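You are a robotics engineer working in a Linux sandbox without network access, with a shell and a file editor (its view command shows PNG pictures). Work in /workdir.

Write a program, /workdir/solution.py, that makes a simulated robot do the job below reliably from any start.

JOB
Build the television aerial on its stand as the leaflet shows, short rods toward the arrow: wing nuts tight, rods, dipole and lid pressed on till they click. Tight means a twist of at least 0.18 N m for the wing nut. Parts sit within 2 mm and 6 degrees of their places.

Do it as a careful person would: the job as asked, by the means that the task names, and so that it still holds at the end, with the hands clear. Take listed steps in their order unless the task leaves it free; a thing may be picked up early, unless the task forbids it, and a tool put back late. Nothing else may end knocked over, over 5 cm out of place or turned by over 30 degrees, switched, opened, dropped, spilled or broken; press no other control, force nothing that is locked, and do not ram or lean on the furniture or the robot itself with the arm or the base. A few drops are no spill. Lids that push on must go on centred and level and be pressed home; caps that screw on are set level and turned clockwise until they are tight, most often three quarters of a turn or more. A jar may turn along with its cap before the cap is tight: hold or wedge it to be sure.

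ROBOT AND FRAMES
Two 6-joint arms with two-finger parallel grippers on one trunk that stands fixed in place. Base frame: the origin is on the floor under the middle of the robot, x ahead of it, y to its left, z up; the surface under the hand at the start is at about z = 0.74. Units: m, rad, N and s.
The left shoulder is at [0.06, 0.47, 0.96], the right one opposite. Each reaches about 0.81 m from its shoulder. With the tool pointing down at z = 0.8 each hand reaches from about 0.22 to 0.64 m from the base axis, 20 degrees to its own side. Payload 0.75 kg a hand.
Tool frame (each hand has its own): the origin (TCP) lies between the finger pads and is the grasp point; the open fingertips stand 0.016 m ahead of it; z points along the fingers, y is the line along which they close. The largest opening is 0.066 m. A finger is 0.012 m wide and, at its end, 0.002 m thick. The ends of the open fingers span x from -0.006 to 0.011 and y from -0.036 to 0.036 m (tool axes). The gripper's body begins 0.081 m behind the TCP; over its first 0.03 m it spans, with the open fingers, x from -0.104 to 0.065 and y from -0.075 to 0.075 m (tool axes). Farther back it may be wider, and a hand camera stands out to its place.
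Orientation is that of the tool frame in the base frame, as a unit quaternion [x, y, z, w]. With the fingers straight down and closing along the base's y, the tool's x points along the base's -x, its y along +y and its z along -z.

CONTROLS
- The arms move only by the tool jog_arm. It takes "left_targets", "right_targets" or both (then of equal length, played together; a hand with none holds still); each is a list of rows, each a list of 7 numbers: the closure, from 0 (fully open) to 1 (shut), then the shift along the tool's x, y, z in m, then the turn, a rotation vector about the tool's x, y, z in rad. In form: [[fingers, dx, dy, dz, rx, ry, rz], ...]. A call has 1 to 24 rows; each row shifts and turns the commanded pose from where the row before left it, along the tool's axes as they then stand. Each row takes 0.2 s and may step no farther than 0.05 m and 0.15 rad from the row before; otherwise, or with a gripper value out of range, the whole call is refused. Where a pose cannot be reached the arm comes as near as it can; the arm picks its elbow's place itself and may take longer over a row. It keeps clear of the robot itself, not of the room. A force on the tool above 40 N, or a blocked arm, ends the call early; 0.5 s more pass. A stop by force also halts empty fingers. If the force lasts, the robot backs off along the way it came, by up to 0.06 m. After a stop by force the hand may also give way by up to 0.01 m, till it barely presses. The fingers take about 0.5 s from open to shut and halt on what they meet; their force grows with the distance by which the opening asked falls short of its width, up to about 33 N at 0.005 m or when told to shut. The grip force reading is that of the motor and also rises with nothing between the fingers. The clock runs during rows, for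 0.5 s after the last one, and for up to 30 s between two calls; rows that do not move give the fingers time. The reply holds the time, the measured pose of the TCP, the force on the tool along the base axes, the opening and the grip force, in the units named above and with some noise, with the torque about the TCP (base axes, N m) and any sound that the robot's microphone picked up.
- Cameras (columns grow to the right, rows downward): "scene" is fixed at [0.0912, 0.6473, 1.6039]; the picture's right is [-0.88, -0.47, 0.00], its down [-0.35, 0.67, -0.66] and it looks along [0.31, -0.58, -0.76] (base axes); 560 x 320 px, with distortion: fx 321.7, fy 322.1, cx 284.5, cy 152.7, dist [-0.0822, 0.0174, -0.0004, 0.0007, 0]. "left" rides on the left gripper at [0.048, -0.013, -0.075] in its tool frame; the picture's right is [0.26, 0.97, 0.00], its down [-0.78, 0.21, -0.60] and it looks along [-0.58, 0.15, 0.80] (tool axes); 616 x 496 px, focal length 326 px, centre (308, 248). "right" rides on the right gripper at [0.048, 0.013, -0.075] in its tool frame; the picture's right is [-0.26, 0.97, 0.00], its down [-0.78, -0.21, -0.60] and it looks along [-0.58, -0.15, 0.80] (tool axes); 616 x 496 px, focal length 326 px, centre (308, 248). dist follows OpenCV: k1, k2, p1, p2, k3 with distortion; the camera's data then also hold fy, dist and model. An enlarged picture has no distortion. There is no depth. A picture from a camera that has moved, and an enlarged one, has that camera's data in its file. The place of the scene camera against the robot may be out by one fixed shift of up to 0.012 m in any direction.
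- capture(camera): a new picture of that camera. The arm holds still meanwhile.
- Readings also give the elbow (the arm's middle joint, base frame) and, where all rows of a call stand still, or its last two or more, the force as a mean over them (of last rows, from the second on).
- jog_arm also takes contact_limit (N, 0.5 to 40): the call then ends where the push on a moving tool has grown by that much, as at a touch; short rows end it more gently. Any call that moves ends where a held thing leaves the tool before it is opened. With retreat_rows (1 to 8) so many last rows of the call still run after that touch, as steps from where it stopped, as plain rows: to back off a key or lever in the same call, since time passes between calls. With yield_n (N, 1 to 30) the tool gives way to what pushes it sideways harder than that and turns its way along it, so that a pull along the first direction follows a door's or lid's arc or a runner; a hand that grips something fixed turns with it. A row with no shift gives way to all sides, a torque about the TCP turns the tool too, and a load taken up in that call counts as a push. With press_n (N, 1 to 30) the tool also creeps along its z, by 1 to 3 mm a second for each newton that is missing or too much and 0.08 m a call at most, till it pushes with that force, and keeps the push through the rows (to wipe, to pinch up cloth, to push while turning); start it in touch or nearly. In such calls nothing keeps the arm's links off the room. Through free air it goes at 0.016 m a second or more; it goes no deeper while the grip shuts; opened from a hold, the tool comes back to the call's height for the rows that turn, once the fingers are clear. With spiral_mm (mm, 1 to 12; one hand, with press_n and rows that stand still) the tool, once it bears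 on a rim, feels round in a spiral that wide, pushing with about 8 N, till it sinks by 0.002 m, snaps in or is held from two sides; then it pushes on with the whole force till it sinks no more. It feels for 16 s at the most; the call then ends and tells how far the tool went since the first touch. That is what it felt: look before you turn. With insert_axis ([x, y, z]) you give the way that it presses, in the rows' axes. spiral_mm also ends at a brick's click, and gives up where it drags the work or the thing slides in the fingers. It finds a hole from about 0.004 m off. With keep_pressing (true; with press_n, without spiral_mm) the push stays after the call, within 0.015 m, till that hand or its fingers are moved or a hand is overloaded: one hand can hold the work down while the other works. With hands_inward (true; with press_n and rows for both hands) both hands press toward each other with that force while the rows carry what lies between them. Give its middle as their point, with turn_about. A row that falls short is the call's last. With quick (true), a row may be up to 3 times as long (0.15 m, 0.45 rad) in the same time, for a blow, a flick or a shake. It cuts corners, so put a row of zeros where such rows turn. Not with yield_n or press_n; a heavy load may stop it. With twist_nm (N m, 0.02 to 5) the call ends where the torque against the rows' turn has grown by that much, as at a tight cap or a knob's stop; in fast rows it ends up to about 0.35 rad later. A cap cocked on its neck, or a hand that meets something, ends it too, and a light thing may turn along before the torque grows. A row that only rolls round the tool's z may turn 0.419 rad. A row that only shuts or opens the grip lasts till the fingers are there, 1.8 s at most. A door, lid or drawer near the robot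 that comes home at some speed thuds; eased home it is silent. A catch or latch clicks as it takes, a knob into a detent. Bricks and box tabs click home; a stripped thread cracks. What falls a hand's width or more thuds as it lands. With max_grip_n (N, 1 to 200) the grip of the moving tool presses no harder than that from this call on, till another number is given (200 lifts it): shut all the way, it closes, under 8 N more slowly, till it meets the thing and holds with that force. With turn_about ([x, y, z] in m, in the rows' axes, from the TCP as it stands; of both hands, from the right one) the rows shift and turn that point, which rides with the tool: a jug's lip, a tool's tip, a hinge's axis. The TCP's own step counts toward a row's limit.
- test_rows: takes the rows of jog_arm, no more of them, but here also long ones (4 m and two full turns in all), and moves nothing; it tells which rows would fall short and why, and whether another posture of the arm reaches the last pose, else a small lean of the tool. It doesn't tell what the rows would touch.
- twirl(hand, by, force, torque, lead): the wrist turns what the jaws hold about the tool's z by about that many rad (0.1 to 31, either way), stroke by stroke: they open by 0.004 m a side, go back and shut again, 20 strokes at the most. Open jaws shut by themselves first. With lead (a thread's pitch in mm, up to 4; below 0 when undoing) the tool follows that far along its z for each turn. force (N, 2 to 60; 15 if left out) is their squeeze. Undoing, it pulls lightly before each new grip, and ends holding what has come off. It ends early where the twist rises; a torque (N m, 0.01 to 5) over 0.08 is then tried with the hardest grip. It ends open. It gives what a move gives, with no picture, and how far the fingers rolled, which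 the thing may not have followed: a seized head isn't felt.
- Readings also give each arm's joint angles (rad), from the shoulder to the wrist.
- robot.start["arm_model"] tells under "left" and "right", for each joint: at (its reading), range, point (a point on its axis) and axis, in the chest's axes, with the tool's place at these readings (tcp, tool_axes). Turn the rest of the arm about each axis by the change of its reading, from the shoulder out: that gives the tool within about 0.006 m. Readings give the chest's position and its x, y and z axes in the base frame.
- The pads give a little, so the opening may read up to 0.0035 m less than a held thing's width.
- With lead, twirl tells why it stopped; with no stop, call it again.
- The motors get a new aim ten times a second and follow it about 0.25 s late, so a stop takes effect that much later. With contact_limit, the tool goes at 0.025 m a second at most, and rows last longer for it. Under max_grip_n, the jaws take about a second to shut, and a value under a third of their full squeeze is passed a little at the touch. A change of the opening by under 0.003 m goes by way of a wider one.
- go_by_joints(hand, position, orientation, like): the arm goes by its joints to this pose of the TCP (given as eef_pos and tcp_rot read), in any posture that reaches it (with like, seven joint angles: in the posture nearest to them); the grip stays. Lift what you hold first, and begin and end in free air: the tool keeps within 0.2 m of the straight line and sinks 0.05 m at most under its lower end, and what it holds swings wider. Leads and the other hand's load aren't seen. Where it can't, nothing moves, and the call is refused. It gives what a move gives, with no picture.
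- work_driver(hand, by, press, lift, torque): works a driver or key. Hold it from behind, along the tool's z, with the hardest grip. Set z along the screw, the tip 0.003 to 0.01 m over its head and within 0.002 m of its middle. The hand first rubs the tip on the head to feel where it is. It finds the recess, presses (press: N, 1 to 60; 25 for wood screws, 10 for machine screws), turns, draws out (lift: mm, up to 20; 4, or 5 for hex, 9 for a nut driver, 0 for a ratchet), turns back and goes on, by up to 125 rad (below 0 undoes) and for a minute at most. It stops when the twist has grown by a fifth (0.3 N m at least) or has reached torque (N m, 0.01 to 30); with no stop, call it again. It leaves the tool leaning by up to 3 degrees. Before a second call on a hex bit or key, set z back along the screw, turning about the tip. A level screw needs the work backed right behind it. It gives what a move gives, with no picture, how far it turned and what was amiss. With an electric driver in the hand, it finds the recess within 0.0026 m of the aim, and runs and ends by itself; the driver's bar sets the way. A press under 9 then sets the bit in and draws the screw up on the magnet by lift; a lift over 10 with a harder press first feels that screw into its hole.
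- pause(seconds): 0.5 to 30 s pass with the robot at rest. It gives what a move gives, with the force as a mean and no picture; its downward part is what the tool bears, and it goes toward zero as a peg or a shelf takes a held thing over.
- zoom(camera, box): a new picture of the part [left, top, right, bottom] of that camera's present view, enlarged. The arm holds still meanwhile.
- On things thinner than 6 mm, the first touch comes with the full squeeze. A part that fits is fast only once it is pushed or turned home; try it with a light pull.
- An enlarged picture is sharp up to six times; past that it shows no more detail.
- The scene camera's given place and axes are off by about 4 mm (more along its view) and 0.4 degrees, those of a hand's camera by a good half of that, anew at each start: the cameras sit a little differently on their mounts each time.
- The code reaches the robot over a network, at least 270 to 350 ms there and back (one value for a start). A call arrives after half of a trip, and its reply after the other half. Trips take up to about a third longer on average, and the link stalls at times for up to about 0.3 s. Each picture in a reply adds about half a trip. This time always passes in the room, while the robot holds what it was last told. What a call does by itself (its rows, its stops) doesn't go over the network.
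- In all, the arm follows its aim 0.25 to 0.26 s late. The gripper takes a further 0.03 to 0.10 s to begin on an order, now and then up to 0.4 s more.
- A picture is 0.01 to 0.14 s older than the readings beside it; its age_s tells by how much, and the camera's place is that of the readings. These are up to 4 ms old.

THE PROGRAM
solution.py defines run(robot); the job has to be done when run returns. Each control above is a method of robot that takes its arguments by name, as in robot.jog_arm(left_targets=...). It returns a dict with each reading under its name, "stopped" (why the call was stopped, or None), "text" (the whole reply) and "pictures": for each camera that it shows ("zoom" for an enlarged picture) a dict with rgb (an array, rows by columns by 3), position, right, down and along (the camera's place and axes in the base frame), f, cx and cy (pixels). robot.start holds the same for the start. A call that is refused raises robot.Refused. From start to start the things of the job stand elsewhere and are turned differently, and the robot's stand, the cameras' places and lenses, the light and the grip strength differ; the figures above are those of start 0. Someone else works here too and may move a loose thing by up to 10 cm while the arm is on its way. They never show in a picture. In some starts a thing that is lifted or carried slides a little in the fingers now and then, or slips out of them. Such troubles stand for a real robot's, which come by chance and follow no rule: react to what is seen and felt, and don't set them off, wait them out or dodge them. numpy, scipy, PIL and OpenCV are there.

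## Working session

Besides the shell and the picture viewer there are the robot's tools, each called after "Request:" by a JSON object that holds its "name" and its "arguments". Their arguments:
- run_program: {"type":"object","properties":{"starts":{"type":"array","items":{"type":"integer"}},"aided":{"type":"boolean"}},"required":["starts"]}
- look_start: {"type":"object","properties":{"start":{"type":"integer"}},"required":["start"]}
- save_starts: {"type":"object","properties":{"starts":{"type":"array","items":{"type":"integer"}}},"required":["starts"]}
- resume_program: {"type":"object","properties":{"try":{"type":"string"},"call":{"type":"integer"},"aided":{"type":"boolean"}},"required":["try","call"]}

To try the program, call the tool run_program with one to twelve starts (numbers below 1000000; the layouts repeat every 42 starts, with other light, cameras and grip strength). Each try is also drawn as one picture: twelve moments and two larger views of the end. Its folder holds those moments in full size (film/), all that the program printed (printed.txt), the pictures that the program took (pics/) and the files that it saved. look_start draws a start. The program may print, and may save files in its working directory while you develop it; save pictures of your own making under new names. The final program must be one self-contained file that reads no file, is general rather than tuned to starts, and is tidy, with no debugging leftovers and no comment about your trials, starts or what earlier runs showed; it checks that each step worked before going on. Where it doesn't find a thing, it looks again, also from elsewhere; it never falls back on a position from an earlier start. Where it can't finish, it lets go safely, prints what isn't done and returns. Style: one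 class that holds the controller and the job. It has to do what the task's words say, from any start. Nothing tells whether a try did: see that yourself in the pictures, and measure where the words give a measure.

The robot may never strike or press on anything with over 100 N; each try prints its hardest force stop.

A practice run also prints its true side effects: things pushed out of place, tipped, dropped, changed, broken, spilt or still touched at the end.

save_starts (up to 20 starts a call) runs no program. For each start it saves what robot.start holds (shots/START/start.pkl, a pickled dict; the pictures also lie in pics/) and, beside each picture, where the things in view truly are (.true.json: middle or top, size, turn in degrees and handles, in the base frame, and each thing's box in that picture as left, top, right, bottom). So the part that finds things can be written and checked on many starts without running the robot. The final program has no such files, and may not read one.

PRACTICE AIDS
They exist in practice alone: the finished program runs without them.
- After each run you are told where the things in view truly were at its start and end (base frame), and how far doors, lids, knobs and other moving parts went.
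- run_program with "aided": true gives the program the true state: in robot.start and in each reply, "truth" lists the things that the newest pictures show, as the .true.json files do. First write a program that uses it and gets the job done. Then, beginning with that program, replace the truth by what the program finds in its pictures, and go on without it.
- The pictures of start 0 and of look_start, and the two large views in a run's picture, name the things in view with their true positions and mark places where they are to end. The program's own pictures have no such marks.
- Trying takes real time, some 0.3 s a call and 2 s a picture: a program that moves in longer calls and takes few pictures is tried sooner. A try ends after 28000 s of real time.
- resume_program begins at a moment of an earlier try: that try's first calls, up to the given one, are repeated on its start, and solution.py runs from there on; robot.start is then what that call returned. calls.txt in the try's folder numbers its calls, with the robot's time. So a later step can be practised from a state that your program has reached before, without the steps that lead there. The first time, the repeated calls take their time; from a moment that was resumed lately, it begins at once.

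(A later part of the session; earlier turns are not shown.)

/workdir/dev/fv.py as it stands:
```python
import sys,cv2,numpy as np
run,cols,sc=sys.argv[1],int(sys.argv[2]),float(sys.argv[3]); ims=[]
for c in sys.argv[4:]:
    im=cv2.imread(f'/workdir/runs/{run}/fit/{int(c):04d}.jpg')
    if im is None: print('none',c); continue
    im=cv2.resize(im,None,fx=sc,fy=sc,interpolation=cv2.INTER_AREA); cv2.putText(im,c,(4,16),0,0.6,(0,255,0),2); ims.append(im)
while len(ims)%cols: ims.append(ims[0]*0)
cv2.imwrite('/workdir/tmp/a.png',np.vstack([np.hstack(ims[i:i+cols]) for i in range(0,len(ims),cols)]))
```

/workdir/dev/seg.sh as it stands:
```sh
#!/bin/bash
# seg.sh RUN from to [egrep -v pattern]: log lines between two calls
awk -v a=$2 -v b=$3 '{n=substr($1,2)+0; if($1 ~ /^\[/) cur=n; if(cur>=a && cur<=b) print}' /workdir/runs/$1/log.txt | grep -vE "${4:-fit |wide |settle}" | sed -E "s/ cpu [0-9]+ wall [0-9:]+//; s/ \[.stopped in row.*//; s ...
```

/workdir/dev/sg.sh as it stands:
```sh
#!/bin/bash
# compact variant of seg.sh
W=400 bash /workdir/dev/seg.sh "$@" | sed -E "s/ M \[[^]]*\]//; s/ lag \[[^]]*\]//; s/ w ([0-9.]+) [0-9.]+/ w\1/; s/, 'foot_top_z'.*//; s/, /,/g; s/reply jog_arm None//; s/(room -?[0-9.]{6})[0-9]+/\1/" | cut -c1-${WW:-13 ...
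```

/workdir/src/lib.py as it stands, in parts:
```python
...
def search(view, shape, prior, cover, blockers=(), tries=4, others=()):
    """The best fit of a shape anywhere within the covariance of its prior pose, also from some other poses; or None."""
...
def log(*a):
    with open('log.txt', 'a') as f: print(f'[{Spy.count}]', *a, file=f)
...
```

```bash
cd /workdir; sed -n 1,33p src/c_parts.py; for k in 24 29 33 10; do grep -hE "slid |SLIDE" -A1 runs/041_start$k/log.txt | grep -E "slid|TRUTH|SLIDE" | sed -E "s/ M \[.*\] w/ w/; s/'name': 'aerial stand', //; s/, 'foot.*//" | cut -c1-170; done
```

```text
def legs(length, height):
    """The two legs of a clip, which straddle the boom."""
    return [p for s in (-1, 1) for p in prism([(s * 11.1, 0), (s * 9.7, 0), (s * 7.9, 1.6), (s * 7.9, height), (s * 11.1, height)],
                                              -length, length, 'x', w=0.6)]


def stud(x, foot, top):
    return tube((x, 0, foot), (x, 0, top - 1), 2.8, ends=(0.5, 0)) + ring((x, 0, top), 2.0, rim=True)


def rod_shape(half):
    return (box(-7, 7, -11.1, 11.1, 9.1, 23, 1.3, w=2) + legs(7, 9.1) + tube((0, 0, 9.1), (0, 0, 4.5), 1.9, 0.6, ends=(0, 0), vague=0.3)
            + [p for s in (-1, 1) for p in tube((0, s * 11.1, 16), (0, s * half, 16), 4.95, ends=(1, 5), vague=0.7)])


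def stand_shape():
    arrow = [(89.6, -9.2), (124.6, -9.2), (124.6, -22.4), (155, 0), (124.6, 22.4), (124.6, 9.2), (89.6, 9.2)]
    return (box(-170, 170, -42.5, 42.5, 0, 8.5, 2) + tube((-10.1, 0, 8.5), (-10.1, 0, 79.8), 12.4, ends=(0.5, 0))
            + box(-50.2, 30, -13.3, 13.3, 79.8, 85.8, 1.8) + stud(-35.1, 85.8, 112) + stud(14.9, 85.8, 112)
            + outline([(x, y, 8.6) for x, y in arrow]))


def boom_shape(sides=1.0):
    holes = [ring((x, 0, 15), 3.35 if abs(x) == 25 else 2.37, w=3) for x in (-125, -68, -25, 25, 70, 125, 180, 235, 290)]
    ends = [outline([(x, -7.5, 15), (x, 7.5, 15)]) for x in (-279.5, 305.5)] if sides < 1 else []
    return box(-279.5, 305.5, -7.5, 7.5, 0, 15, w=sides) + stud(-265, 15, 28) + sum(holes + ends, [])


def clamp_shape():
    return (box(-37.5, 37.5, -11.1, 11.1, 9, 12) + box(-37.5, 37.5, -11.1, -7.9, 0, 9) + box(-37.5, 37.5, 7.9, 11.1, 0, 9)
            + [p for x in (-25, 25) for p in ring((x, 0, 12), 3.7, w=2) + ring((x, 0, 9), 3.7, (0, 0, -1), 2)])


[38] SLIDE -0.036000000000000004
[48] slid 14 [-5.83 24.39 -0.01] F [11.0, -20.7, 3.2] w 0.0256 30.1 lag [ 41.  13. -19.  33.  -8.   7.] tool [508.8  59.9 839. ]
[49]    TRUTH {'centre': [0.504, 0.039, 0.803], 'yaw': -90.0, 'tilt': 0
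[50] slid 18 [-3.9  28.93 -0.02] F [-3.6, -12.1, 0.5] w 0.0256 30.2 lag [50.  7. -9. 26.  3.  9.] tool [510.7  64.4 839. ]
[51]    TRUTH {'centre': [0.506, 0.043, 0.803], 'yaw': -90.0, 'tilt': 0
[52] slid 22 [-2.03 32.04  0.08] F [-6.0, -11.5, 2.0] w 0.0256 30.5 lag [ 52.   8. -11.  31.  11.   7.] tool [512.6  67.5 839.1]
[53]    TRUTH {'centre': [0.508, 0.046, 0.803], 'yaw': -90.0, 'tilt': 0
[54] slid 26 [-1.82 32.37  0.04] F [-1.6, -16.3, 2.4] w 0.0256 30.5 lag [ 58.   7. -11.  40.  10.   6.] tool [512.8  67.9 839.1]
[55]    TRUTH {'centre': [0.508, 0.046, 0.803], 'yaw': -90.0, 'tilt': 0
[56] slid 30 [ 1.13 36.17  0.24] F [-6.1, -13.3, 3.4] w 0.0256 30.1 lag [ 57.   6. -11.  44.  11.   2.] tool [515.8  71.7 839.3]
[57]    TRUTH {'centre': [0.511, 0.05, 0.803], 'yaw': -90.0, 'tilt': 0
[39] SLIDE 0.026000000000000002
[49] slid 14 [-6.82 18.27 -0.5 ] F [11.7, -18.8, 1.9] w 0.0257 33.3 lag [ 35.  16. -18.  31.  -6.   2.] tool [534.7  75.6 837.3]
[50]    TRUTH {'centre': [0.536, 0.066, 0.803], 'yaw': 90.0, 'tilt': 0
[51] slid 18 [-5.25 22.11 -0.59] F [-7.1, -9.0, -1.0] w 0.0256 32.8 lag [46. 13. -6. 24. 12.  6.] tool [536.3  79.4 837.3]
[52]    TRUTH {'centre': [0.537, 0.069, 0.803], 'yaw': 90.0, 'tilt': 0
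[53] slid 22 [-5.   22.29 -0.68] F [-10.2, -8.9, 1.5] w 0.0256 33.0 lag [51. 15. -2. 34. 22.  2.] tool [536.5  79.6 837.2]
[54]    TRUTH {'centre': [0.538, 0.07, 0.803], 'yaw': 90.0, 'tilt': 0
[55] slid 26 [ 4.77 30.6  -0.52] F [-3.1, -9.3, -3.0] w 0.0257 32.7 lag [42. 15. -2. 35. 11.  3.] tool [546.3  87.9 837.3]
[56]    TRUTH {'centre': [0.548, 0.078, 0.803], 'yaw': 91.0, 'tilt': 0
[92] SLIDE 0.044
[103] slid 14 [ -7.64 -34.38  -0.23] F [7.4, 19.0, 1.9] w 0.0261 33.1 lag [ 40.  11. -19.  23.  -3.   4.] tool [505.1 -65.1 838.2]
[104]    TRUTH {'centre': [0.502, -0.069, 0.803], 'yaw': -89.0, 'tilt': 0
[105] slid 18 [ -2.36 -41.14  -0.08] F [-10.7, 6.4, -1.5] w 0.0261 33.2 lag [45.  7. -3. 10.  7. 12.] tool [510.4 -71.9 838.3]
[106]    TRUTH {'centre': [0.507, -0.076, 0.803], 'yaw': -89.0, 'tilt': 0
[35] SLIDE -0.026000000000000002
[47] slid 14 [-4.92 16.36  0.19] F [10.6, -19.2, 2.4] w 0.0258 28.1 lag [ 35.  15. -25.  33.  -0.   8.] tool [503.9  53.2 840.4]
[48]    TRUTH {'centre': [0.505, 0.03, 0.803], 'yaw': -90.0, 'tilt': 0
[49] slid 18 [-3.27 21.37  0.23] F [-5.2, -11.4, -0.6] w 0.0258 27.5 lag [ 45.   8. -10.  25.   9.   7.] tool [505.5  58.3 840.4]
[50]    TRUTH {'centre': [0.506, 0.035, 0.803], 'yaw': -90.0, 'tilt': 0
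[51] slid 22 [-2.98 21.46  0.13] F [-7.1, -10.0, 1.9] w 0.0258 28.6 lag [52.  9. -7. 35. 14.  5.] tool [505.8  58.3 840.3]
[52]    TRUTH {'centre': [0.507, 0.036, 0.803], 'yaw': -90.0, 'tilt': 0
[53] slid 26 [-2.75 21.61  0.11] F [-6.6, -12.9, 5.2] w 0.0258 27.7 lag [60.  8. -8. 38. 14.  8.] tool [506.   58.5 840.3]
[54]    TRUTH {'centre': [0.507, 0.036, 0.803], 'yaw': -90.0, 'tilt': 0
[55] slid 30 [-2.53 21.8   0.1 ] F [-6.5, -15.2, 5.7] w 0.0258 28.6 lag [68.  8. -8. 45. 14.  4.] tool [506.3  58.7 840.3]
[56]    TRUTH {'centre': [0.507, 0.036, 0.803], 'yaw': -90.0, 'tilt': 0
[57] slid 34 [-2.42 22.07  0.24] F [-9.2, -14.0, 3.5] w 0.0258 28.4 lag [ 75.   7. -10.  50.  16.   5.] tool [506.4  59.  840.4]
[58]    TRUTH {'centre': [0.507, 0.036, 0.803], 'yaw': -90.0, 'tilt': 0
```

```bash
cd /workdir; cat dev/plan.py; cat dev/layouts.py | head -30; ls shots | wc -l
```

```text
exec(open('/workdir/dev/q2.py').read())
def draw(b,pts,extra=[],f='/workdir/tmp/a.png'):
    im=np.full((600,1400,3),255,np.uint8)
    P=lambda p:(int(700-p[1]*1000),int(770-p[0]*1000))
    c=move(b.pose('mat'),np.array([(x,y,0) for x,y in ((-.18,-.45),(.18,-.45),(.18,.45),(-.18,.45))]))
    cv2.polylines(im,[np.array([P(p) for p in c])],True,(255,0,0))
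    for p in pts: cv2.circle(im,P(p),1,(0,0,0) if p[2]<0.8 else (0,160,0))
    for p in extra: cv2.circle(im,P(p),2,(0,0,255))
    cv2.imwrite(f,im)
exec(open('/workdir/src/lib.py').read())
import glob
COL={'stand':(90,90,90),'boom':(200,200,200),'clamp':(0,200,220),'nut':(255,0,255),'bracket':(0,0,0),'dipole':(255,255,255),'balun':(0,120,0),'lid':(0,128,255),'reflector':(120,60,60),'red':(0,0,255),'yellow':(0,255,255),'green':(0,255,0)}
def things(n):
    out=[]
    for f in sorted(glob.glob(f'/workdir/shots/{n}/pics/*.true.json')):
        t=json.load(open(f))
        for x in (t['things'] if isinstance(t,dict) else t):
            if x['name'] in KINDS and not any(x['name']==y['name'] and x['centre']==y['centre'] for y in out): out.append(x)
    return out
if __name__=='__main__':
    ims=[]
    for n in range(20):
        im=np.full((190,430,3),(170,150,130),np.uint8); px=lambda p:np.c_[215-p[:,1]*300,245-p[:,0]*300].astype(np.int32)
        for s in (1,-1):
            for r in (0.59,0.72): cv2.circle(im,tuple(px(np.array([[0.06,0.47*s]]))[0].tolist()),int(r*300),(140,120,100),1)
        for t in things(n):
            k,T=true_pose(t)
            for s in SHAPES[k].solids: cv2.fillConvexPoly(im,cv2.convexHull(px(move(T,s.corners))),COL[k])
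            if t['tilt']>4: print(n,k,t['tilt'],t['centre'],t['foot_top_z'],end=' | '); cv2.circle(im,tuple(px(T[None,:3,3])[0].tolist()),9,(255,0,0),1)
        cv2.putText(im,str(n),(3,15),0,.5,(0,0,0),1); ims.append(im)
    cv2.imwrite('/workdir/tmp/a.png',np.vstack([np.hstack(ims[i:i+4]) for i in range(0,20,4)]))
20
```

```bash
cd /workdir; grep -h -A16 "^\[850\] SETBACK" runs/041_start28/log.txt | cut -c1-170 | grep -v '\^\^' | tail -9; WW=150 bash dev/sg.sh 041_start28 935 1002 "fit |wide |settle|spot" | head -50; ls runs/041_start28/state | tr '\n' ' '
```

```text
    self.fetch(step)
  File "solution.py", line 2533, in fetch
    name, way = self.best_way(step)
  File "solution.py", line 1623, in best_way
    if min(way.cost if way else np.inf for way in ways.values()) > seatings[0].cost + 7 + 3 * self.transfers:
IndexError: list index out of range

[851]    TRUTH {'name': 'aerial stand', 'centre': [0.559, -0.004, 0.803], 'yaw': -103.0, 'tilt': 0, 'foot_top_z': [0.747, 0.859]}
[851]    TRUTH {'name': 'reflector bracket', 'centre': [0.35, 0.175, 0.793], 'yaw': -90.0, 'tilt': 0, 'foot_top_z': [0.747, 0.84]}
[935] travel left 13 spare 0.0 2
[937] NUT nut 2 1.1 True
[937] TRUTH {'aerial stand',[0.558,-0.002,0.803],-104.0,0
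[937] TRUTH {'wing nut',[0.555,-0.017,0.859],88.0,0
[937] TRUTH {'wing nut',[0.566,0.032,0.859],-94.0,0
[937] TRUTH {'wing nut',[0.623,0.264,0.86],116.0,0
[937] CHECKPOINT done nut 2 t 1870.0
[937] WAY dipole right 4.5 staged (0,0)
[937] travel left 26 spare 0.0 0
[939] travel right 24 spare 0.0 0
[942] likeness dipole (0.53,1.0)
[942] take dipole right change [-0.9 0.1 1.1 0.2 1. 0.5] opening 0.059 lean 0 False
[947] grasp error [-0.3 1.9 -0. -0. 0.2 -0.2]
[948] gripped F [0.1,-1.0,3.8] w0.0431 tool [355.5 -179.1 778.5]
[950] in hand 1 deeper 0.5
[950] travel right 41 spare -0.3 25
[953] SET DOWN dipole True True [300.8 -14.5 747.] yaw 0.4 up [0. 0.] lean 1
[956] relaxed F [-3.2,-6.0,-0.2] w0.0431 tool [302.1 -17.2 780.3]
[958] WAY dipole left 1.3 direct (0,0)
[958] travel right 30 spare 0.0 0
[960] travel left 31 spare 0.0 0
[963] likeness dipole (0.51,1.0)
[963] take dipole left change [-1.3 -1.5 -0.1 -0. 0. -0.] opening 0.059 lean 24 False
[967] grasp error [0.3 0.9 0.5 0.1 -0. -0.1]
[968] gripped F [-2.8,6.1,1.4] w0.043 tool [300.3 -7.9 777.9]
[970] in hand 0 deeper 0.9
[970] mount dipole left cost 0.6 ['boom']
[970] vantages [(2.92,[0.0,0.0,0.0])] plain 2.92
[970] travel left 65 spare -1.2 28
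[970] CHECKPOINT stuck t 1938.5
[970] SETBACK RuntimeError('no free way for the hand') 
[971] TRUTH {'aerial stand',[0.558,-0.002,0.803],-104.0,0
[971] TRUTH {'folded dipole',[0.298,-0.016,0.769],-180.0,1
[972] relaxed F [-2.3,3.0,0.6] w0.043 tool [299.3 -7.3 786.]
[973] mount dipole left cost 0.6 ['boom']
[973] vantages [(2.92,[0.0,0.0,0.0])] plain 2.92
[973] travel left 67 spare -1.2 28
[973] CHECKPOINT stuck t 1945.3
[973] SETBACK RuntimeError('no free way for the hand') 
[974] TRUTH {'aerial stand',[0.558,-0.002,0.803],-104.0,0
[974] TRUTH {'folded dipole',[0.298,-0.015,0.791],-180.0,1
[974] mount dipole left cost 0.6 ['boom']
[974] vantages [(2.92,[0.0,0.0,0.0])] plain 2.92
[974] travel left 67 spare -1.2 28
[974] CHECKPOINT stuck t 1945.3
[974] SETBACK RuntimeError('no free way for the hand') 
[975] TRUTH {'aerial stand',[0.558,-0.002,0.803],-104.0,0
[975] TRUTH {'folded dipole',[0.298,-0.016,0.792],-180.0,1
[975] travel left 58 spare -0.1 25
[979] SET DOWN dipole True False [350.4 60.8 747.] yaw 120.4 up [0. 0.] lean 25
0029_survey.pkl 0070_hover boom.pkl 0095_set boom.pkl 0096_done boom.pkl 0112_hover clamp.pkl 0125_set clamp.pkl 0126_done clamp.pkl 0164_hover nut 3.pkl 0185_set nut 3.pkl 0712_hover nut 1.pkl 0734_set nut 1.pkl 0850_done nut 1.pkl 0873_hover nut 2.pkl 0898_set nut 2.pkl 0937_done nut 2.pkl 0970_stuck.pkl 0973_stuck.pkl 0974_stuck.pkl 0998_stuck.pkl 1001_stuck.pkl 1054_hover red 1.pkl 1127_hover red 1.pkl 1269_hover red 1.pkl 1458_hover red 1.pkl 1616_set red 1.pkl 1630_done red 1.pkl 1649_hover red 2.pkl 1665_set red 2.pkl 1666_done red 2.pkl 1682_hover yellow 2.pkl 1694_set yellow 2.pkl 1695_done yellow 2.pkl 1713_hover yellow 1.pkl 1726_set yellow 1.pkl 1742_done yellow 1.pkl 1758_hover green 1.pkl 1769_set green 1.pkl 1770_done green 1.pkl 1784_hover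 green 2.pkl 1809_set green 2.pkl 1810_done green 2.pkl 
```

View /workdir/runs/041_start28/film.png

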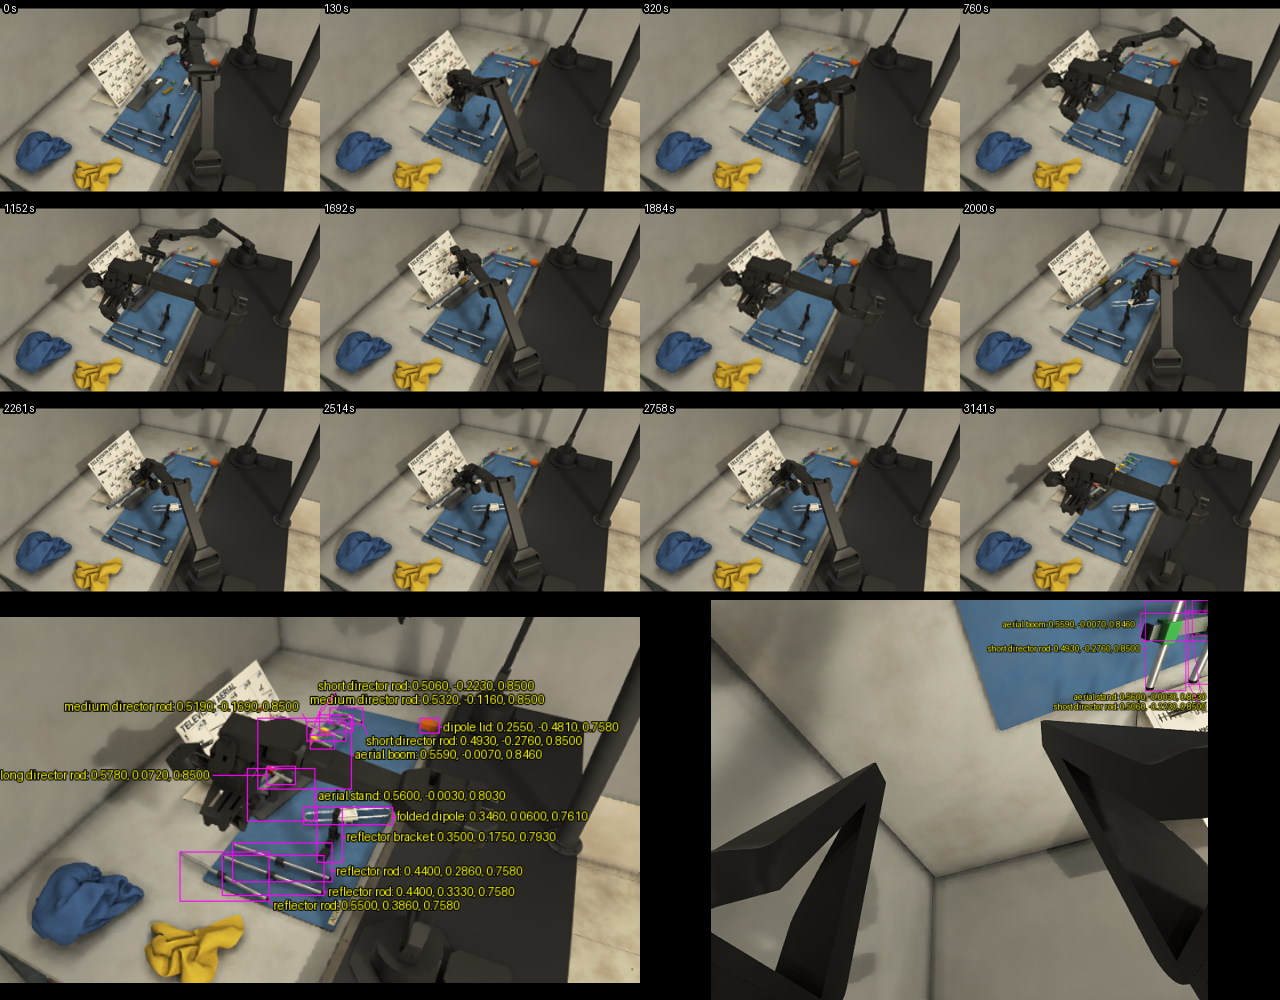

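```bash
cd /workdir; grep -hE "nut [123] \[|CLEARING|WAY nut|accepted nut" runs/041_start29/log.txt | cut -c1-130 | head -14; WW=170 bash dev/sg.sh 041_start29 548 603 "fit |wide |settle|spot|lower|travel|vantage" | head -42
```

```text
[29] accepted nut 1 0.67 [514.1 271.3 747.6] yaw 37.3 up [1.9 2. ] 4 low 747
[29] accepted nut 2 0.67 [636.3 289.9 747.4] yaw 154.9 up [-1.4  0. ] 3 low 747
[29] accepted nut 3 0.53 [617.6  33.  746.2] yaw 125.0 up [-2.5  2.9] 1 low 746
    nut 1 [514.7 270.8 747.2] yaw 37.3 up [0.3 0.4] 
    nut 2 [636.5 288.9 747.5] yaw 154.8 up [-0.4 -0. ] 
    nut 3 [617.1  32.4 746.8] yaw 125.4 up [-0.3  0.2] 
[63] CLEARING nut 1 left (42, 0)
[154] WAY nut 1 left 2.6 direct (28, 0)
[164] accepted nut 1 0.59 [362.1  53.3 747.7] yaw 66.8 up [-0.3 -2.5] 1 low 747
[164] WAY nut 1 left 1.8 direct (0, 0)
[190] PECK nut 1 [ 0.07 -5.  ] [-3.7 -3.6  2.5  0.2  0.2 -0.4] False 0.0
[202] PECK nut 1 [0. 0.] [ 0.2 -0.6 -0.7 -0.2 -0.6 -0.2] False 3.3
[403] WAY nut 2 left 3.9 direct (-14, 0)
[424] PECK nut 2 [-2.11 -4.53] [-0.  -1.3  0.7 -0.3 -0.2  0.3] False 0.0
[548] doubt [1.7 0.2 1.4 0.3 0.3 0.2]
[550] doubt [0.4 0.3 0.7 0.3 0.3 0.1]
[554] doubt [0.8 1.3 1.2 0.3 0.3 0.7] lean 16 room 0.0056 in hand [-1.7 0.2 -0.6 0.4 0.6 0.3]
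[554] CHECKPOINT hover bracket t 1098.8
[554] in hand 1 deeper -0.4
[565] PECK bracket [0. 0.] [3.3 -1.5 1.8 -0.3 0.1 -0.3] False 0.0
[566] relaxed F [-7.7,-3.8,-3.0] w0.0138 tool [543. -136.9 877.4]
[569] CHECKPOINT set bracket t 1117.1
[570] PLACED bracket True [1. -0.3 4.8 1.1 7.1 -0.5] False 0
[570] TRUTH {'reflector bracket',[0.543,-0.134,0.89],90.0,8
[570] SETBACK RuntimeError('the bracket has not stayed on its seat') 
[571] TRUTH {'aerial stand',[0.542,0.087,0.803],90.0,0
[571] TRUTH {'reflector bracket',[0.543,-0.134,0.89],90.0,8
[571] WAY bracket right 1.4 direct (0,0)
[573] likeness bracket (0.57,1.0)
[573] take bracket right change [-0.1 -0. -0.5 -0.1 0.8 0.] opening 0.029 lean 16 False
[578] grasp error [2.3 1.9 -4.1 -0.7 0.4 -0.3]
[579] gripped F [-7.2,-4.2,-0.2] w0.0139 tool [546.1 -136.5 882.4]
[581] in hand 4 deeper -4.7
[581] mount bracket right cost 0.5 ['boom']
[583] doubt [0.4 0.2 0.4 0.2 0.3 0.2]
[587] doubt [0.6 0.6 0.6 0.2 0.3 0.2] lean 24 room 0.0094 in hand [0.2 1.9 -5.2 4.4 -0.1 1.2]
[587] CHECKPOINT hover bracket t 1139.9
[587] in hand 4 deeper -4.6
[597] PECK bracket [0. 0.] [1.2 0.6 -1.1 0.9 -0.1 0.2] False 0.0
[598] relaxed F [0.6,1.3,-0.5] w0.0137 tool [543. -146.4 875.]
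[601] CHECKPOINT set bracket t 1157.3
[602] PLACED bracket True [0.5 0. -0.4 0.6 -0.3 0.2] False 0
[602] TRUTH {'reflector bracket',[0.544,-0.144,0.884],90.0,0
[602] CHECKPOINT done bracket t 1157.3
[602] SETBACK RuntimeError('there is no way to take the nut 3') 
[603] TRUTH {'aerial stand',[0.542,0.087,0.803],90.0,0
```

```bash
cd /workdir; WW=170 bash dev/sg.sh 041_start33 795 884 "fit |wide |settle|spot|travel|vantage|TRUTH" | head -72
```

```text
[795] CHECKPOINT set reflector 1 t 1658.4
[796] PLACED reflector 1 True [-0.2 0. -0.2 -0.5 0.5 0.3] True 0
[796] CHECKPOINT done reflector 1 t 1658.4
[796] WAY reflector 3 left 2.7 direct (0,0)
[798] likeness reflector 3 (0.75,1.0)
[798] rolls [(3,457),(92,362),(177,415),(88,374)]
[798] take reflector 3 left change [-2.5 -0.1 -0.7 -0.6 0.2 1.5] opening 0.024 lean 1 False
[803] grasp error [-0.7 -0.1 -0.1 0.2 -0. 0.1]
[804] gripped F [-3.4,2.0,2.6] w0.0084 tool [419.2 272. 773.6]
[806] in hand 4 deeper 3.3
[806] mount reflector 3 left cost 0.0 ['bracket','reflector 1','boom']
[809] doubt [0.2 0.2 0.3 0.2 0.4 0.1]
[815] doubt [0.1 0.1 0.2 0.2 0.3 0.1] lean 4 room 0.0032 in hand [-1.4 -0.3 3.4 0.8 4. 0.3]
[815] CHECKPOINT hover reflector 3 t 1692.7
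[815] in hand 4 deeper 3.5
[820] lower [-0.3 1. 9.5 0.2 -0. 0.] F [-2.8,2.5,0.5] w0.0084 tool [481. 138. 923.1]
[821] lower [1. -0.3 7.9 -0.2 -0.2 -0.] F [1.3,-1.1,1.9] w0.0084 tool [479.9 136.8 921.7]
[822] lower [0.7 -0.7 5.4 -0.5 -0.1 0.] F [-5.6,5.2,1.5] w0.0084 tool [479.6 137. 919.2]
[823] lower [0.7 -0.6 5. -0.5 -0.1 0.1] F [-4.0,2.9,4.2] w0.0084 tool [479.8 137. 918.9]
[824] lower [1. -0.8 4.1 -0.6 -0.1 0.1] F [-7.2,4.9,5.0] w0.0085 tool [479.6 136.7 918.]
[825] lower [1.3 -0.7 3.3 -0.6 -0.1 0.1] F [-5.3,3.5,8.1] w0.0085 tool [479.7 136.4 917.2]
[826] push F [-4.6,3.1,8.3] w0.0085 tool [478.9 135.9 914.]
[827] push F [-2.8,1.3,8.4] w0.0085 tool [478.3 136. 911.7]
[827] PECK reflector 3 [0. 0.] [1.5 -2.3 -2.5 -1.1 0.2 0.2] False 0.0
[828] relaxed F [-9.2,6.9,-2.6] w0.0085 tool [478.6 136. 913.3]
[831] in hand 16 deeper 6.1
[831] SETBACK RuntimeError('the reflector 3 has shifted in the fingers') 
[833] relaxed F [-8.8,7.2,-2.6] w0.0085 tool [482.8 134.9 933.9]
[837] SET DOWN reflector 3 True False [324.9 19.7 747.] yaw 0.7 up [0. 0.] lean 17
[840] relaxed F [0.1,-4.7,4.6] w0.0085 tool [324.3 -6. 772.1]
[846] accepted reflector 3 0.4 [321.3 18. 746.4] yaw 0.9 up [13.3 1.1] 1 low 745
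[846] WAY reflector 2 left 2.7 direct (0,0)
[850] likeness reflector 2 (0.66,0.78)
[850] rolls [(2,452),(93,324),(179,367),(89,299)]
[850] take reflector 2 left change [-0.5 -0.2 0. -0.2 0. 0.1] opening 0.024 lean 0 False
[854] grasp error [0.4 0.3 1.6 -0.1 0.5 -0.4]
[855] gripped F [-2.9,1.1,2.2] w0.0087 tool [483.3 326. 773.2]
[857] in hand 1 deeper 2.3
[857] mount reflector 2 left cost 0.1 ['bracket','reflector 1','boom']
[861] doubt [0.3 0.2 0.3 0.2 0.6 0.1]
[866] doubt [0.2 0.1 0.2 0.2 0.5 0.1] lean 0 room 0.0048 in hand [-0.2 -0.7 1.8 0. 0.1 -0.1]
[866] CHECKPOINT hover reflector 2 t 1787.4
[866] in hand 0 deeper 1.8
[871] lower [-0.4 0.4 14.3 -0.3 0.1 -0.3] F [-4.1,3.4,0.6] w0.0087 tool [478.4 137.1 929.2]
[872] lower [-0. 0.8 8.9 0.2 -0.2 -0.] F [-2.7,2.8,0.4] w0.0087 tool [478.2 137.1 923.9]
[873] lower [-0.2 0.9 7.1 0.3 -0.3 0.1] F [-4.2,3.0,2.4] w0.0087 tool [478.1 137. 922.2]
[874] lower [-0.5 0.8 6.8 0.3 -0.3 0.] F [-7.5,4.8,3.7] w0.0087 tool [478.2 136.6 921.9]
[875] lower [-1.4 0.8 6.4 0.3 -0. 0.2] F [-9.8,7.4,6.1] w0.0087 tool [478.3 135.8 921.5]
[876] lower [-2.2 1.6 3.8 0.6 -0.1 0.1] F [-3.7,0.1,7.9] w0.0087 tool [477.6 135. 919.]
[877] push F [-5.4,2.3,6.8] w0.0087 tool [477. 134.1 917.1]
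[878] push F [-9.6,6.1,4.0] w0.0088 tool [475.5 134.3 911.6]
[878] PECK reflector 2 [0. 0.] [-2.6 4. -4. 1.3 -0.5 0.] False 0.0
[879] relaxed F [-1.0,1.0,-0.3] w0.0087 tool [475.1 134.4 911.8]
[882] in hand 16 deeper 6.8
[882] SETBACK RuntimeError('the reflector 2 has shifted in the fingers') 
[884] relaxed F [-6.2,5.5,-3.4] w0.0087 tool [479.5 135.5 933.8]
```

```bash
cd /workdir; cat > tmp/d.py <<'EOF'
import glob,re
for f in sorted(glob.glob('runs/03[678]_*/log.txt')+glob.glob('runs/041_*/log.txt')):
    L=open(f).read().split('\n'); w=None; out=[]; cur=None
    for l in L:
        m=re.search(r'gripped .* w ([\d.]+)',l)
        if m: w=float(m[1])
        m=re.search(r'\[(\d+)\] PECK (reflector|red|yellow|green) \d \[.*?\] \[(.*?)\] (\w+)',l)
        if m and w<0.0105: out.append(f'{m[1]}:{m[2][:3]} z{m[3].split()[2]} {m[4][0]}')
        if 'shifted in' in l and w<0.0105: out.append('SHIFT')
        if 'PRESS HOME' in l and w and w<0.0105: out.append('PH')
    if out: print(f[5:-8],' | '.join(out))
EOF
python3 tmp/d.py; python3 dev/fv.py 041_start33 3 0.7 815 831 866 882 939 994
```

```text
036_start10 1077:ref z-23.2 F | 1099:ref z-14.7 F
036_start12 649:ref z0.5 T | 677:ref z0. T | 728:ref z0.6 T
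036_start17 722:ref z-0.4 T | 762:ref z-11.7 F | 784:ref z-4.3 F | 798:ref z-1. T | 825:ref z8.1 F | 846:ref z-3.6 F | 870:ref z-14.2 F | 893:ref z-3.1 F | 916:ref z-2. F | 941:ref z-12.3 F | 958:ref z6.5 F | 976:ref z4.7 F | 1125:red z-1.2 T | 1193:yel z-0.5 T
036_start19 893:ref z-0.4 T | 929:ref z-10.5 F | 945:ref z0.5 T | 977:ref z-2. T | 1077:red z-32.4 F | 1104:red z-27.2 F
036_start2 1038:ref z-8.5 F | 1062:ref z-4.7 F | 1085:ref z-4. F | 1111:ref z-5.8 F | 1132:ref z-2.3 F | 1151:ref z-3.5 F | 1175:ref z-1.7 F | 1196:ref z-0.5 F | 1236:ref z0. T | 1264:ref z7.9 F | 1282:ref z-1.4 F | 1302:ref z6.9 F | 1321:ref z7.5 F | 1339:ref z6.9 F | 1358:ref z8.6 F | 1375:ref z5. F | 1394:ref z12. F | 1443:ref z-7.8 F | 1464:ref z-4.7 F | 1485:ref z3.7 F | 1506:ref z4.2 F | 1528:ref z2.4 F
036_start7 824:ref z0.7 T | 858:ref z0.7 T | 1059:red z-2.7 T
036_start9 908:ref z-0.8 T | 941:ref z-0.7 T | 984:ref z-12.7 F | 1007:ref z-13.1 F | 1030:ref z-12.9 F | 1051:ref z-14.1 F | 1076:ref z-13.3 F | 1097:ref z-13.3 F | 1118:ref z-14.6 F | 1140:ref z-14.3 F | 1416:red z7.8 F | 1437:red z-4.5 F | 1463:red z-8.7 F | 1489:red z-9.1 F | 1511:red z-11.9 F | 1536:red z-15. F
037_start1 1257:ref z1.6 T | 1295:ref z-0. T
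037_start12 883:ref z-3. T | 939:ref z-0.3 F | SHIFT | 1006:ref z-3.1 F | SHIFT | 1070:ref z21. F | SHIFT | 1133:ref z14.4 F | 1150:ref z-2.4 F | 1165:ref z-1.4 F | 1183:ref z-0.5 F | 1196:ref z14.4 F | 1209:ref z3.4 F | 1224:ref z2.6 F | SHIFT
037_start14 1055:ref z0.9 T | 1086:ref z-2.7 T | 1152:red z-3. F | 1165:red z8. F | 1183:red z-2. F | 1228:red z-5.9 F | 1246:red z3.4 F
037_start15 849:ref z0.7 T | 883:ref z-3.7 F | 899:ref z-1.7 F | 915:ref z-0.4 T | PH
037_start17 692:ref z1.3 T | 723:ref z-1.9 T | PH | 759:ref z9.3 F | 778:ref z-0.2 F | SHIFT | 969:red z-1. T | 1050:yel z-2.3 F | 1062:yel z6.8 F | 1074:yel z6.9 F | 1093:yel z-2.5 F | 1110:yel z-0.1 T | PH
037_start19 710:ref z-2.8 F | 722:ref z6.2 F | 734:ref z-2.6 F | 752:ref z-3.6 F | SHIFT | 791:ref z7.4 F | 805:ref z6.4 F | SHIFT | 852:ref z-3.5 F | 869:ref z0.2 F | SHIFT | 908:ref z1.6 T | PH | 948:ref z0.5 T | PH | 992:ref z-1.2 T
037_start2 966:ref z-0.2 T | 995:ref z0.8 T | 1034:ref z-4.7 F | 1050:ref z-4.1 F | 1066:ref z-2.4 F | SHIFT
037_start5 961:ref z-1. T | 993:ref z-2.5 F | SHIFT | 1063:ref z-0.1 T | PH
037_start7 884:ref z1. T | 916:ref z-2.5 F | 930:ref z2.2 F | 940:ref z10.4 F | 951:ref z11.1 F | 958:ref z11.4 F | 970:ref z11.4 F | 981:ref z11. F | 992:ref z11. F | 1034:ref z0.8 T | 1062:ref z1.1 T | PH
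037_start9 869:ref z-3. F | 887:ref z-2.1 F | 903:ref z-2.2 F | SHIFT | 943:ref z0.4 T | 972:ref z0.6 T | 1010:ref z0.8 T | PH
038_start0 1502:ref z-0.9 T | 1571:red z-0.1 T
038_start12 678:ref z1.3 T | 736:ref z1.1 T | PH
038_start15 714:ref z-1.7 T | 749:ref z0.7 T
038_start2 906:ref z-2.7 F | 922:ref z-2.1 F | 937:ref z-0.1 T | 970:ref z-0.4 T
038_start20 777:ref z-0.1 T | 806:ref z0.5 T | 929:red z-1.9 T
038_start21 735:ref z-0.6 F | 752:ref z-3. F | SHIFT | 804:ref z-0.1 T | 835:ref z0.2 T | 1220:yel z-0.4 T | 1251:yel z0.3 T
038_start22 2019:ref z0.8 T
038_start6 841:ref z-2.1 T | 875:ref z-1.7 T
038_start8 823:ref z0. T | 856:ref z0.7 T | 888:ref z-1.2 T | 971:red z0.1 T
038_start9 744:ref z0.8 T | 777:ref z7.4 F | 788:ref z9.3 F | 802:ref z0.5 T | 835:ref z0.3 T
041_start10 809:ref z-1.2 T | 839:ref z-0.3 T | 869:ref z0.2 T
041_start23 967:ref z-2. T | PH | 1049:ref z-0.9 T
041_start24 813:ref z1. T | 867:ref z0.8 T | 1029:red z0.4 T
041_start25 650:ref z0.9 T | 677:ref z0.7 T | 707:ref z1. T
041_start27 679:ref z0.6 T | 708:ref z-2.8 T
041_start28 1661:red z-1.2 T
041_start29 849:ref z-1.1 T | 905:ref z0.2 T | 1071:red z0.2 T
041_start30 934:ref z1.2 T | 966:ref z-2.8 F | 977:ref z0.3 T | PH | 1020:ref z-0.1 T
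041_start31 621:ref z0.9 T | 651:ref z0.8 T
041_start32 916:ref z1.7 T | 948:ref z0.8 T | 1006:red z-2.3 F | 1022:red z-1.8 T
041_start33 791:ref z0. T | 827:ref z-2.5 F | SHIFT | 878:ref z-4. F | SHIFT | 935:ref z-6.1 F | SHIFT | 990:ref z-2.8 F | SHIFT | 1045:ref z-5.1 F | SHIFT | 1226:red z-1.9 T | 1433:gre z1.2 T
```

View /workdir/tmp/a.png

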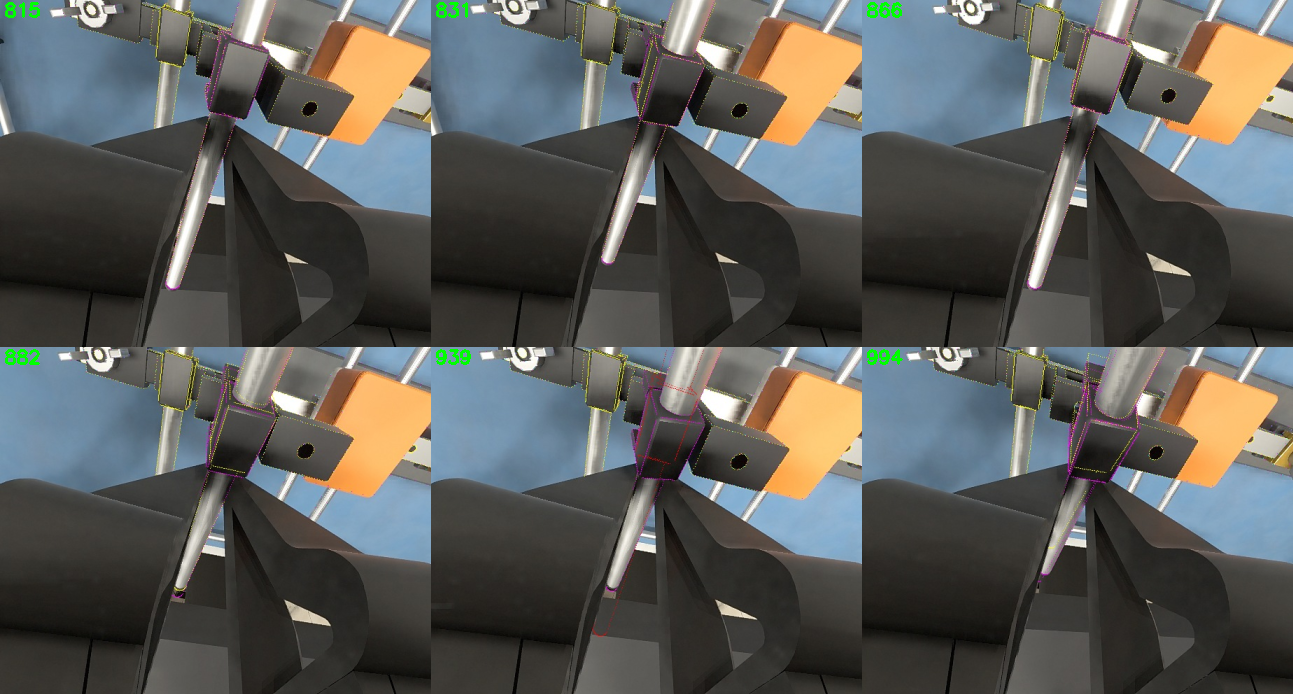

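```bash
cd /workdir; WW=150 bash dev/sg.sh 041_start33 918 1049 "fit |wide |spot|travel|vantage|TRUTH|accepted|rolls|likeness|take |grasp|gripped|CHECK|SET DOWN|relaxed|WAY|mount" | head -72; WW=170 bash dev/sg.sh 041_start33 859 866 "travel|vantage|TRUTH" | grep -v wide
```

```text
[922] doubt [0.2 0.1 0.3 0.2 0.5 0.1] lean 1 room 0.0032 in hand [0.5 -0.4 3.5 -1.6 -0.7 0.2]
[922] in hand 2 deeper 3.0
[922] settle [-2.7 2.6 -3.1] [0.4 -0.5 0.2]
[923] settle [1.7 -2. -3.4] [-0.6 -0. -0.]
[924] settle [2. -0.7 -3.8] [-0.4 -0. -0.3]
[925] settle [-1.6 1.6 -4.1] [0.3 -1. 0.]
[927] lower [-0.5 -0.5 16.4 -0.8 -0. -0.2] F [2.4,-2.0,2.6] w0.0086 tool [480.5 136.5 930.2]
[928] lower [0.2 0.3 8.4 -0. -0.6 -0.3] F [-8.7,6.6,-1.0] w0.0086 tool [480. 136.9 922.6]
[929] lower [-0.2 0.1 8.2 -0.1 -0.6 -0.3] F [1.9,-1.5,5.0] w0.0086 tool [480.2 136.5 922.4]
[930] lower [-0.7 0.2 7.8 -0.1 -0.5 -0.3] F [-4.6,4.0,3.1] w0.0086 tool [480.1 136.1 922.]
[931] lower [-0.6 0.6 5.3 0.1 -0.7 -0.3] F [-5.2,4.6,4.4] w0.0086 tool [479.8 136.2 919.6]
[932] lower [-0.9 0.9 4. 0.3 -0.7 -0.3] F [-6.2,4.7,6.6] w0.0086 tool [479.6 135.8 918.4]
[933] lower [-1.8 1.9 0. 0.8 -0.8 -0.3] F [-12.0,9.3,5.4] w0.0085 tool [478.8 134.8 914.6]
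[934] lower [-1.5 2.2 -1.6 1. -1. -0.2] F [-5.5,3.6,7.4] w0.0084 tool [478.6 135. 913.1]
[935] push F [-3.8,0.0,11.9] w0.0084 tool [477.9 134.6 908.6]
[935] PECK reflector 2 [0. 0.] [-1.9 3. -6.1 1.1 -0.9 -0.2] False 0.0
[939] in hand 22 deeper 7.4
[939] SETBACK RuntimeError('the reflector 2 has shifted in the fingers') 
[964] settle [1.4 -0.6 -0.8] [-0.2 -0.4 -0.1]
[968] in hand 4 deeper 0.6
[972] doubt [0.2 0.2 0.3 0.2 0.4 0.1]
[978] doubt [0.1 0.1 0.3 0.2 0.3 0.1] lean 5 room 0.0031 in hand [-1. -0.3 1.1 1.5 4.5 0.1]
[978] in hand 5 deeper 1.1
[978] settle [-1.6 1.5 -4.4] [-0.1 -0.3 -0.]
[979] settle [1.9 -1.9 -0.9] [-0.5 0.2 0.]
[980] settle [1.3 -0.5 -1.1] [-0.1 0. 0.]
[981] settle [0.5 -0.5 -0.5] [-0.2 -0.2 -0.]
[983] lower [0.2 0. 12.3 0.2 0.2 0.] F [-2.6,2.0,0.0] w0.0085 tool [481.3 137.7 928.8]
[984] lower [1.8 1.9 10.7 0.6 -0.1 0.] F [0.9,-1.4,2.0] w0.0085 tool [483. 136.3 927.1]
[985] lower [-0.9 -0.5 5.6 -0.2 0.8 -0.] F [-2.9,2.5,2.1] w0.0085 tool [480.9 138.5 922.4]
[986] lower [-0.7 -0.3 5.4 -0.2 0.7 0.] F [0.0,1.0,5.4] w0.0085 tool [481.2 138.3 922.2]
[987] lower [0.2 -0.2 4.4 -0.2 0.6 0.1] F [-5.5,4.7,4.8] w0.0085 tool [481.3 137.5 921.1]
[988] lower [1. -0.2 3.7 -0.4 0.4 0.1] F [-0.3,0.8,9.1] w0.0085 tool [481.3 136.7 920.5]
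[989] push F [0.9,-1.5,8.3] w0.0085 tool [481. 136. 918.7]
[990] push F [0.4,-1.5,6.4] w0.0084 tool [479.8 135.9 914.2]
[990] PECK reflector 2 [0. 0.] [1.9 -2. -2.8 -0.8 0.8 -0.3] False 0.0
[994] in hand 26 deeper 7.6
[994] SETBACK RuntimeError('the reflector 2 has shifted in the fingers') 
[1018] settle [1.9 0.2 -0.2] [-0.1 -0.1 -0.1]
[1019] settle [0.5 -0.1 0.3] [0.4 -0. 0.]
[1023] in hand 4 deeper 1.1
[1027] doubt [0.3 0.2 0.4 0.2 0.6 0.2]
[1033] doubt [0.2 0.1 0.2 0.2 0.3 0.1] lean 7 room 0.0050 in hand [2. -2.5 3.4 -2.3 -6.3 0.3]
[1033] in hand 7 deeper 3.1
[1033] settle [-1.7 0.3 -5.2] [0.2 -0.2 0.3]
[1034] settle [1.6 -2.4 -3.4] [-0.2 0.2 0.]
[1035] settle [2.8 -1.8 -0.1] [-0.2 0.8 -0.2]
[1036] settle [-2.3 1.8 -1.3] [0.7 -0.5 -0.]
[1038] lower [0.4 1.1 10.6 0.6 -0.1 -0.] F [-5.2,3.7,-0.5] w0.0086 tool [478.2 137.7 925.8]
[1039] lower [-0.1 0.9 6.1 0.8 -0.3 0.] F [-7.2,5.4,-1.0] w0.0086 tool [478.5 137.1 921.4]
[1040] lower [-0.6 0.5 6. 0.7 -0.2 0.] F [-3.7,2.6,4.5] w0.0086 tool [478.9 136.6 921.2]
[1041] lower [-1.2 0.3 5.3 0.6 -0.1 0.1] F [-2.7,2.5,7.1] w0.0087 tool [479.1 136.1 920.5]
[1042] push F [-3.5,2.0,7.1] w0.0086 tool [478.9 135.5 919.7]
[1043] push F [-5.8,4.0,6.7] w0.0086 tool [478.3 135.8 917.2]
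[1044] push F [-3.4,1.9,6.3] w0.0086 tool [477.4 136.1 914.5]
[1045] push F [-6.2,4.8,5.7] w0.0086 tool [477.2 137.1 910.5]
[1045] PECK reflector 2 [0. 0.] [0. 2.6 -5.1 1.4 -0.8 -0.2] False 0.0
[1049] in hand 17 deeper 5.5
[1049] SETBACK RuntimeError('the reflector 2 has shifted in the fingers') 
[861] fit reflector 2 ok score 0.65 odd 1.6 share 1.00 away [-0.3 -0.2 0.1 -0.7 0.6 0.1]
[861] fit boom+ ok score 0.57 odd 0.3 share 0.78 away [-0.1 0.4 -0.5 -0. 0.1 0.]
[861] fit bracket ok score 0.52 odd 0.7 share 0.52 away [0.1 0. 0.4 -0. 0. 0.]
[861] fit reflector 1 ok score 0.55 odd 0.8 share 0.73 away [-0. -0. -0. -0. 0.2 0.1]
[861] fit boom ok score 0.79 odd 0.6 share 0.26 away [-0. -0.2 -0.3 -0. 0. -0.1]
[861] doubt [0.3 0.2 0.3 0.2 0.6 0.1]
[864] fit reflector 2 ok score 0.66 odd 0.7 share 1.00 away [0. 0. -0.2 0.1 -0.2 0.]
[864] fit boom+ ok score 0.56 odd 0.7 share 0.77 away [-0. -0.3 -0.5 -0. 0.1 -0.1]
[864] fit bracket ok score 0.56 odd 0.3 share 0.59 away [0.1 0. 0.2 -0. -0. 0.]
[864] fit reflector 1 ok score 0.55 odd 0.3 share 0.71 away [0.1 -0. -0.1 0. -0. 0.]
[864] fit boom ok score 0.82 odd 0.7 share 0.28 away [0.1 -0.3 -0.1 -0. -0. -0.1]
[866] fit reflector 2 ok score 0.66 odd 0.3 share 1.00 away [0. 0. -0.1 0. -0.2 0.]
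[866] fit boom+ ok score 0.51 odd 0.4 share 0.78 away [-0.1 -0. -0.3 -0. 0.1 -0.]
[866] fit bracket ok score 0.57 odd 0.2 share 0.60 away [0. -0. 0.1 -0. -0. 0.]
[866] fit reflector 1 ok score 0.59 odd 0.2 share 0.70 away [-0. -0. -0. 0. 0.1 -0.]
[866] fit boom ok score 0.82 odd 0.6 share 0.26 away [0.1 -0.1 -0.1 0. -0. -0.]
[866] doubt [0.2 0.1 0.2 0.2 0.5 0.1] lean 0 room 0.0048 in hand [-0.2 -0.7 1.8 0. 0.1 -0.1]
[866] CHECKPOINT hover reflector 2 t 1787.4
[866] in hand 0 deeper 1.8
[866] settle [0.5 0.3 -6.8] [-0.1 -0.1 -0.]
```

```bash
cd /workdir; cat > dev/rodp.py <<'EOF'
import glob,re,sys
tube=sys.argv[1]=='t'
for f in sorted(sum((glob.glob(f'runs/{r}_*/log.txt') for r in sys.argv[2:]),[])):
    L=open(f).read().split('\n'); w=1; seq=[]
    for l in L:
        m=re.search(r'gripped .* w ([\d.]+)',l)
        if m: w=float(m[1])
        m=re.search(r'lower \[(.*?)\] F \[(.*?)\].*tool \[(.*?)\]',l)
        if m: z=float(m[1].split()[2]); z0=float(m[3].split()[2])-z; seq+=[f"{z:.1f}/{float(m[2].split(',')[2]):.0f}"]*(z<8)
        m=re.search(r'push F \[(.*?)\].*tool \[(.*?)\]',l)
        if m and seq: seq.append(f"p{float(m[2].split()[2])-z0:.0f}/{float(m[1].split(',')[2]):.0f}")
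        m=re.search(r'\[(\d+)\] PECK (\w+) .*?\[.*?\] \[(.*?)\] (\w+)',l)
        if m:
            if m[2] in ('reflector','red','yellow','green') and (w<0.0105)==tube and (len(seq)>4 or m[4]=='False'): print(f[6:8],f[14:-8],m[1],m[2][:3],m[4][0],*seq)
            seq=[]
EOF
python3 dev/rodp.py t 038 041
```

```text
38 0 1502 ref T 7.6/-1 6.9/2 3.5/2 -0.0/2 -0.9/2
38 0 1571 red T 7.8/2 4.6/2 1.1/1 0.7/3 -0.1/14
38 2 906 ref F 7.8/5 6.0/4 0.3/2 -1.2/5 -2.7/6
38 2 922 ref F 5.8/2 4.4/4 0.8/5 -0.8/8 p-1/7 p-2/9
38 2 937 ref T 7.3/1 5.3/2 4.0/5 0.9/5 -0.1/8
38 20 929 red T 7.2/2 7.2/4 5.0/5 0.9/3 -1.9/4
38 21 735 ref F 7.8/0 6.3/3 4.3/3 2.5/5 1.9/7 0.8/9 p-0/9 p-1/12
38 21 752 ref F 5.6/2 1.0/1 -0.2/2 -1.4/5 -3.0/6
38 21 804 ref T 7.6/1 4.1/2 3.2/5 0.7/5 -0.1/8
38 21 1220 yel T 5.4/1 4.5/0 3.6/3 1.3/3 1.1/3 -0.4/10
38 6 841 ref T 6.5/2 3.5/3 1.5/3 -1.2/4 -2.1/5
38 9 777 ref F 7.4/8
38 9 788 ref F
41 23 967 ref T 7.3/3 6.3/3 3.4/3 2.2/3 -1.4/4 -2.0/7
41 23 1049 ref T 6.7/0 5.8/2 3.5/2 -0.6/2 -0.9/9
41 24 813 ref T 7.5/3 6.0/4 1.7/2 1.5/4 1.0/9
41 28 1661 red T 7.3/1 5.2/2 0.4/1 -0.1/2 -0.5/4 -1.2/5
41 29 849 ref T 7.3/2 3.8/1 2.2/1 0.1/1 -1.1/4
41 29 1071 red T 3.4/-0 2.7/1 0.9/2 0.6/5 0.2/6
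41 30 966 ref F 7.8/3 6.3/4 1.7/-0 -0.8/1 -1.8/7 -2.8/9
41 32 1006 red F 7.4/2 7.4/3 7.2/5 3.2/5 -2.3/3
41 32 1022 red T 7.2/1 7.2/2 6.3/3 2.8/1 -0.5/2 -1.0/4 -1.8/6
41 33 827 ref F 7.9/2 5.4/2 5.0/4 4.1/5 3.3/8 p0/8 p-2/8
41 33 878 ref F 7.1/2 6.8/4 6.4/6 3.8/8 p2/7 p-4/4
41 33 935 ref F 7.8/3 5.3/4 4.0/7 0.0/5 -1.6/7 p-6/12
41 33 990 ref F 5.6/2 5.4/5 4.4/5 3.7/9 p2/8 p-3/6
41 33 1045 ref F 6.1/-1 6.0/4 5.3/7 p4/7 p2/7 p-1/6 p-5/6
41 33 1226 red T 6.6/1 4.5/2 2.1/2 -1.0/2 -1.1/4 -1.9/10
```

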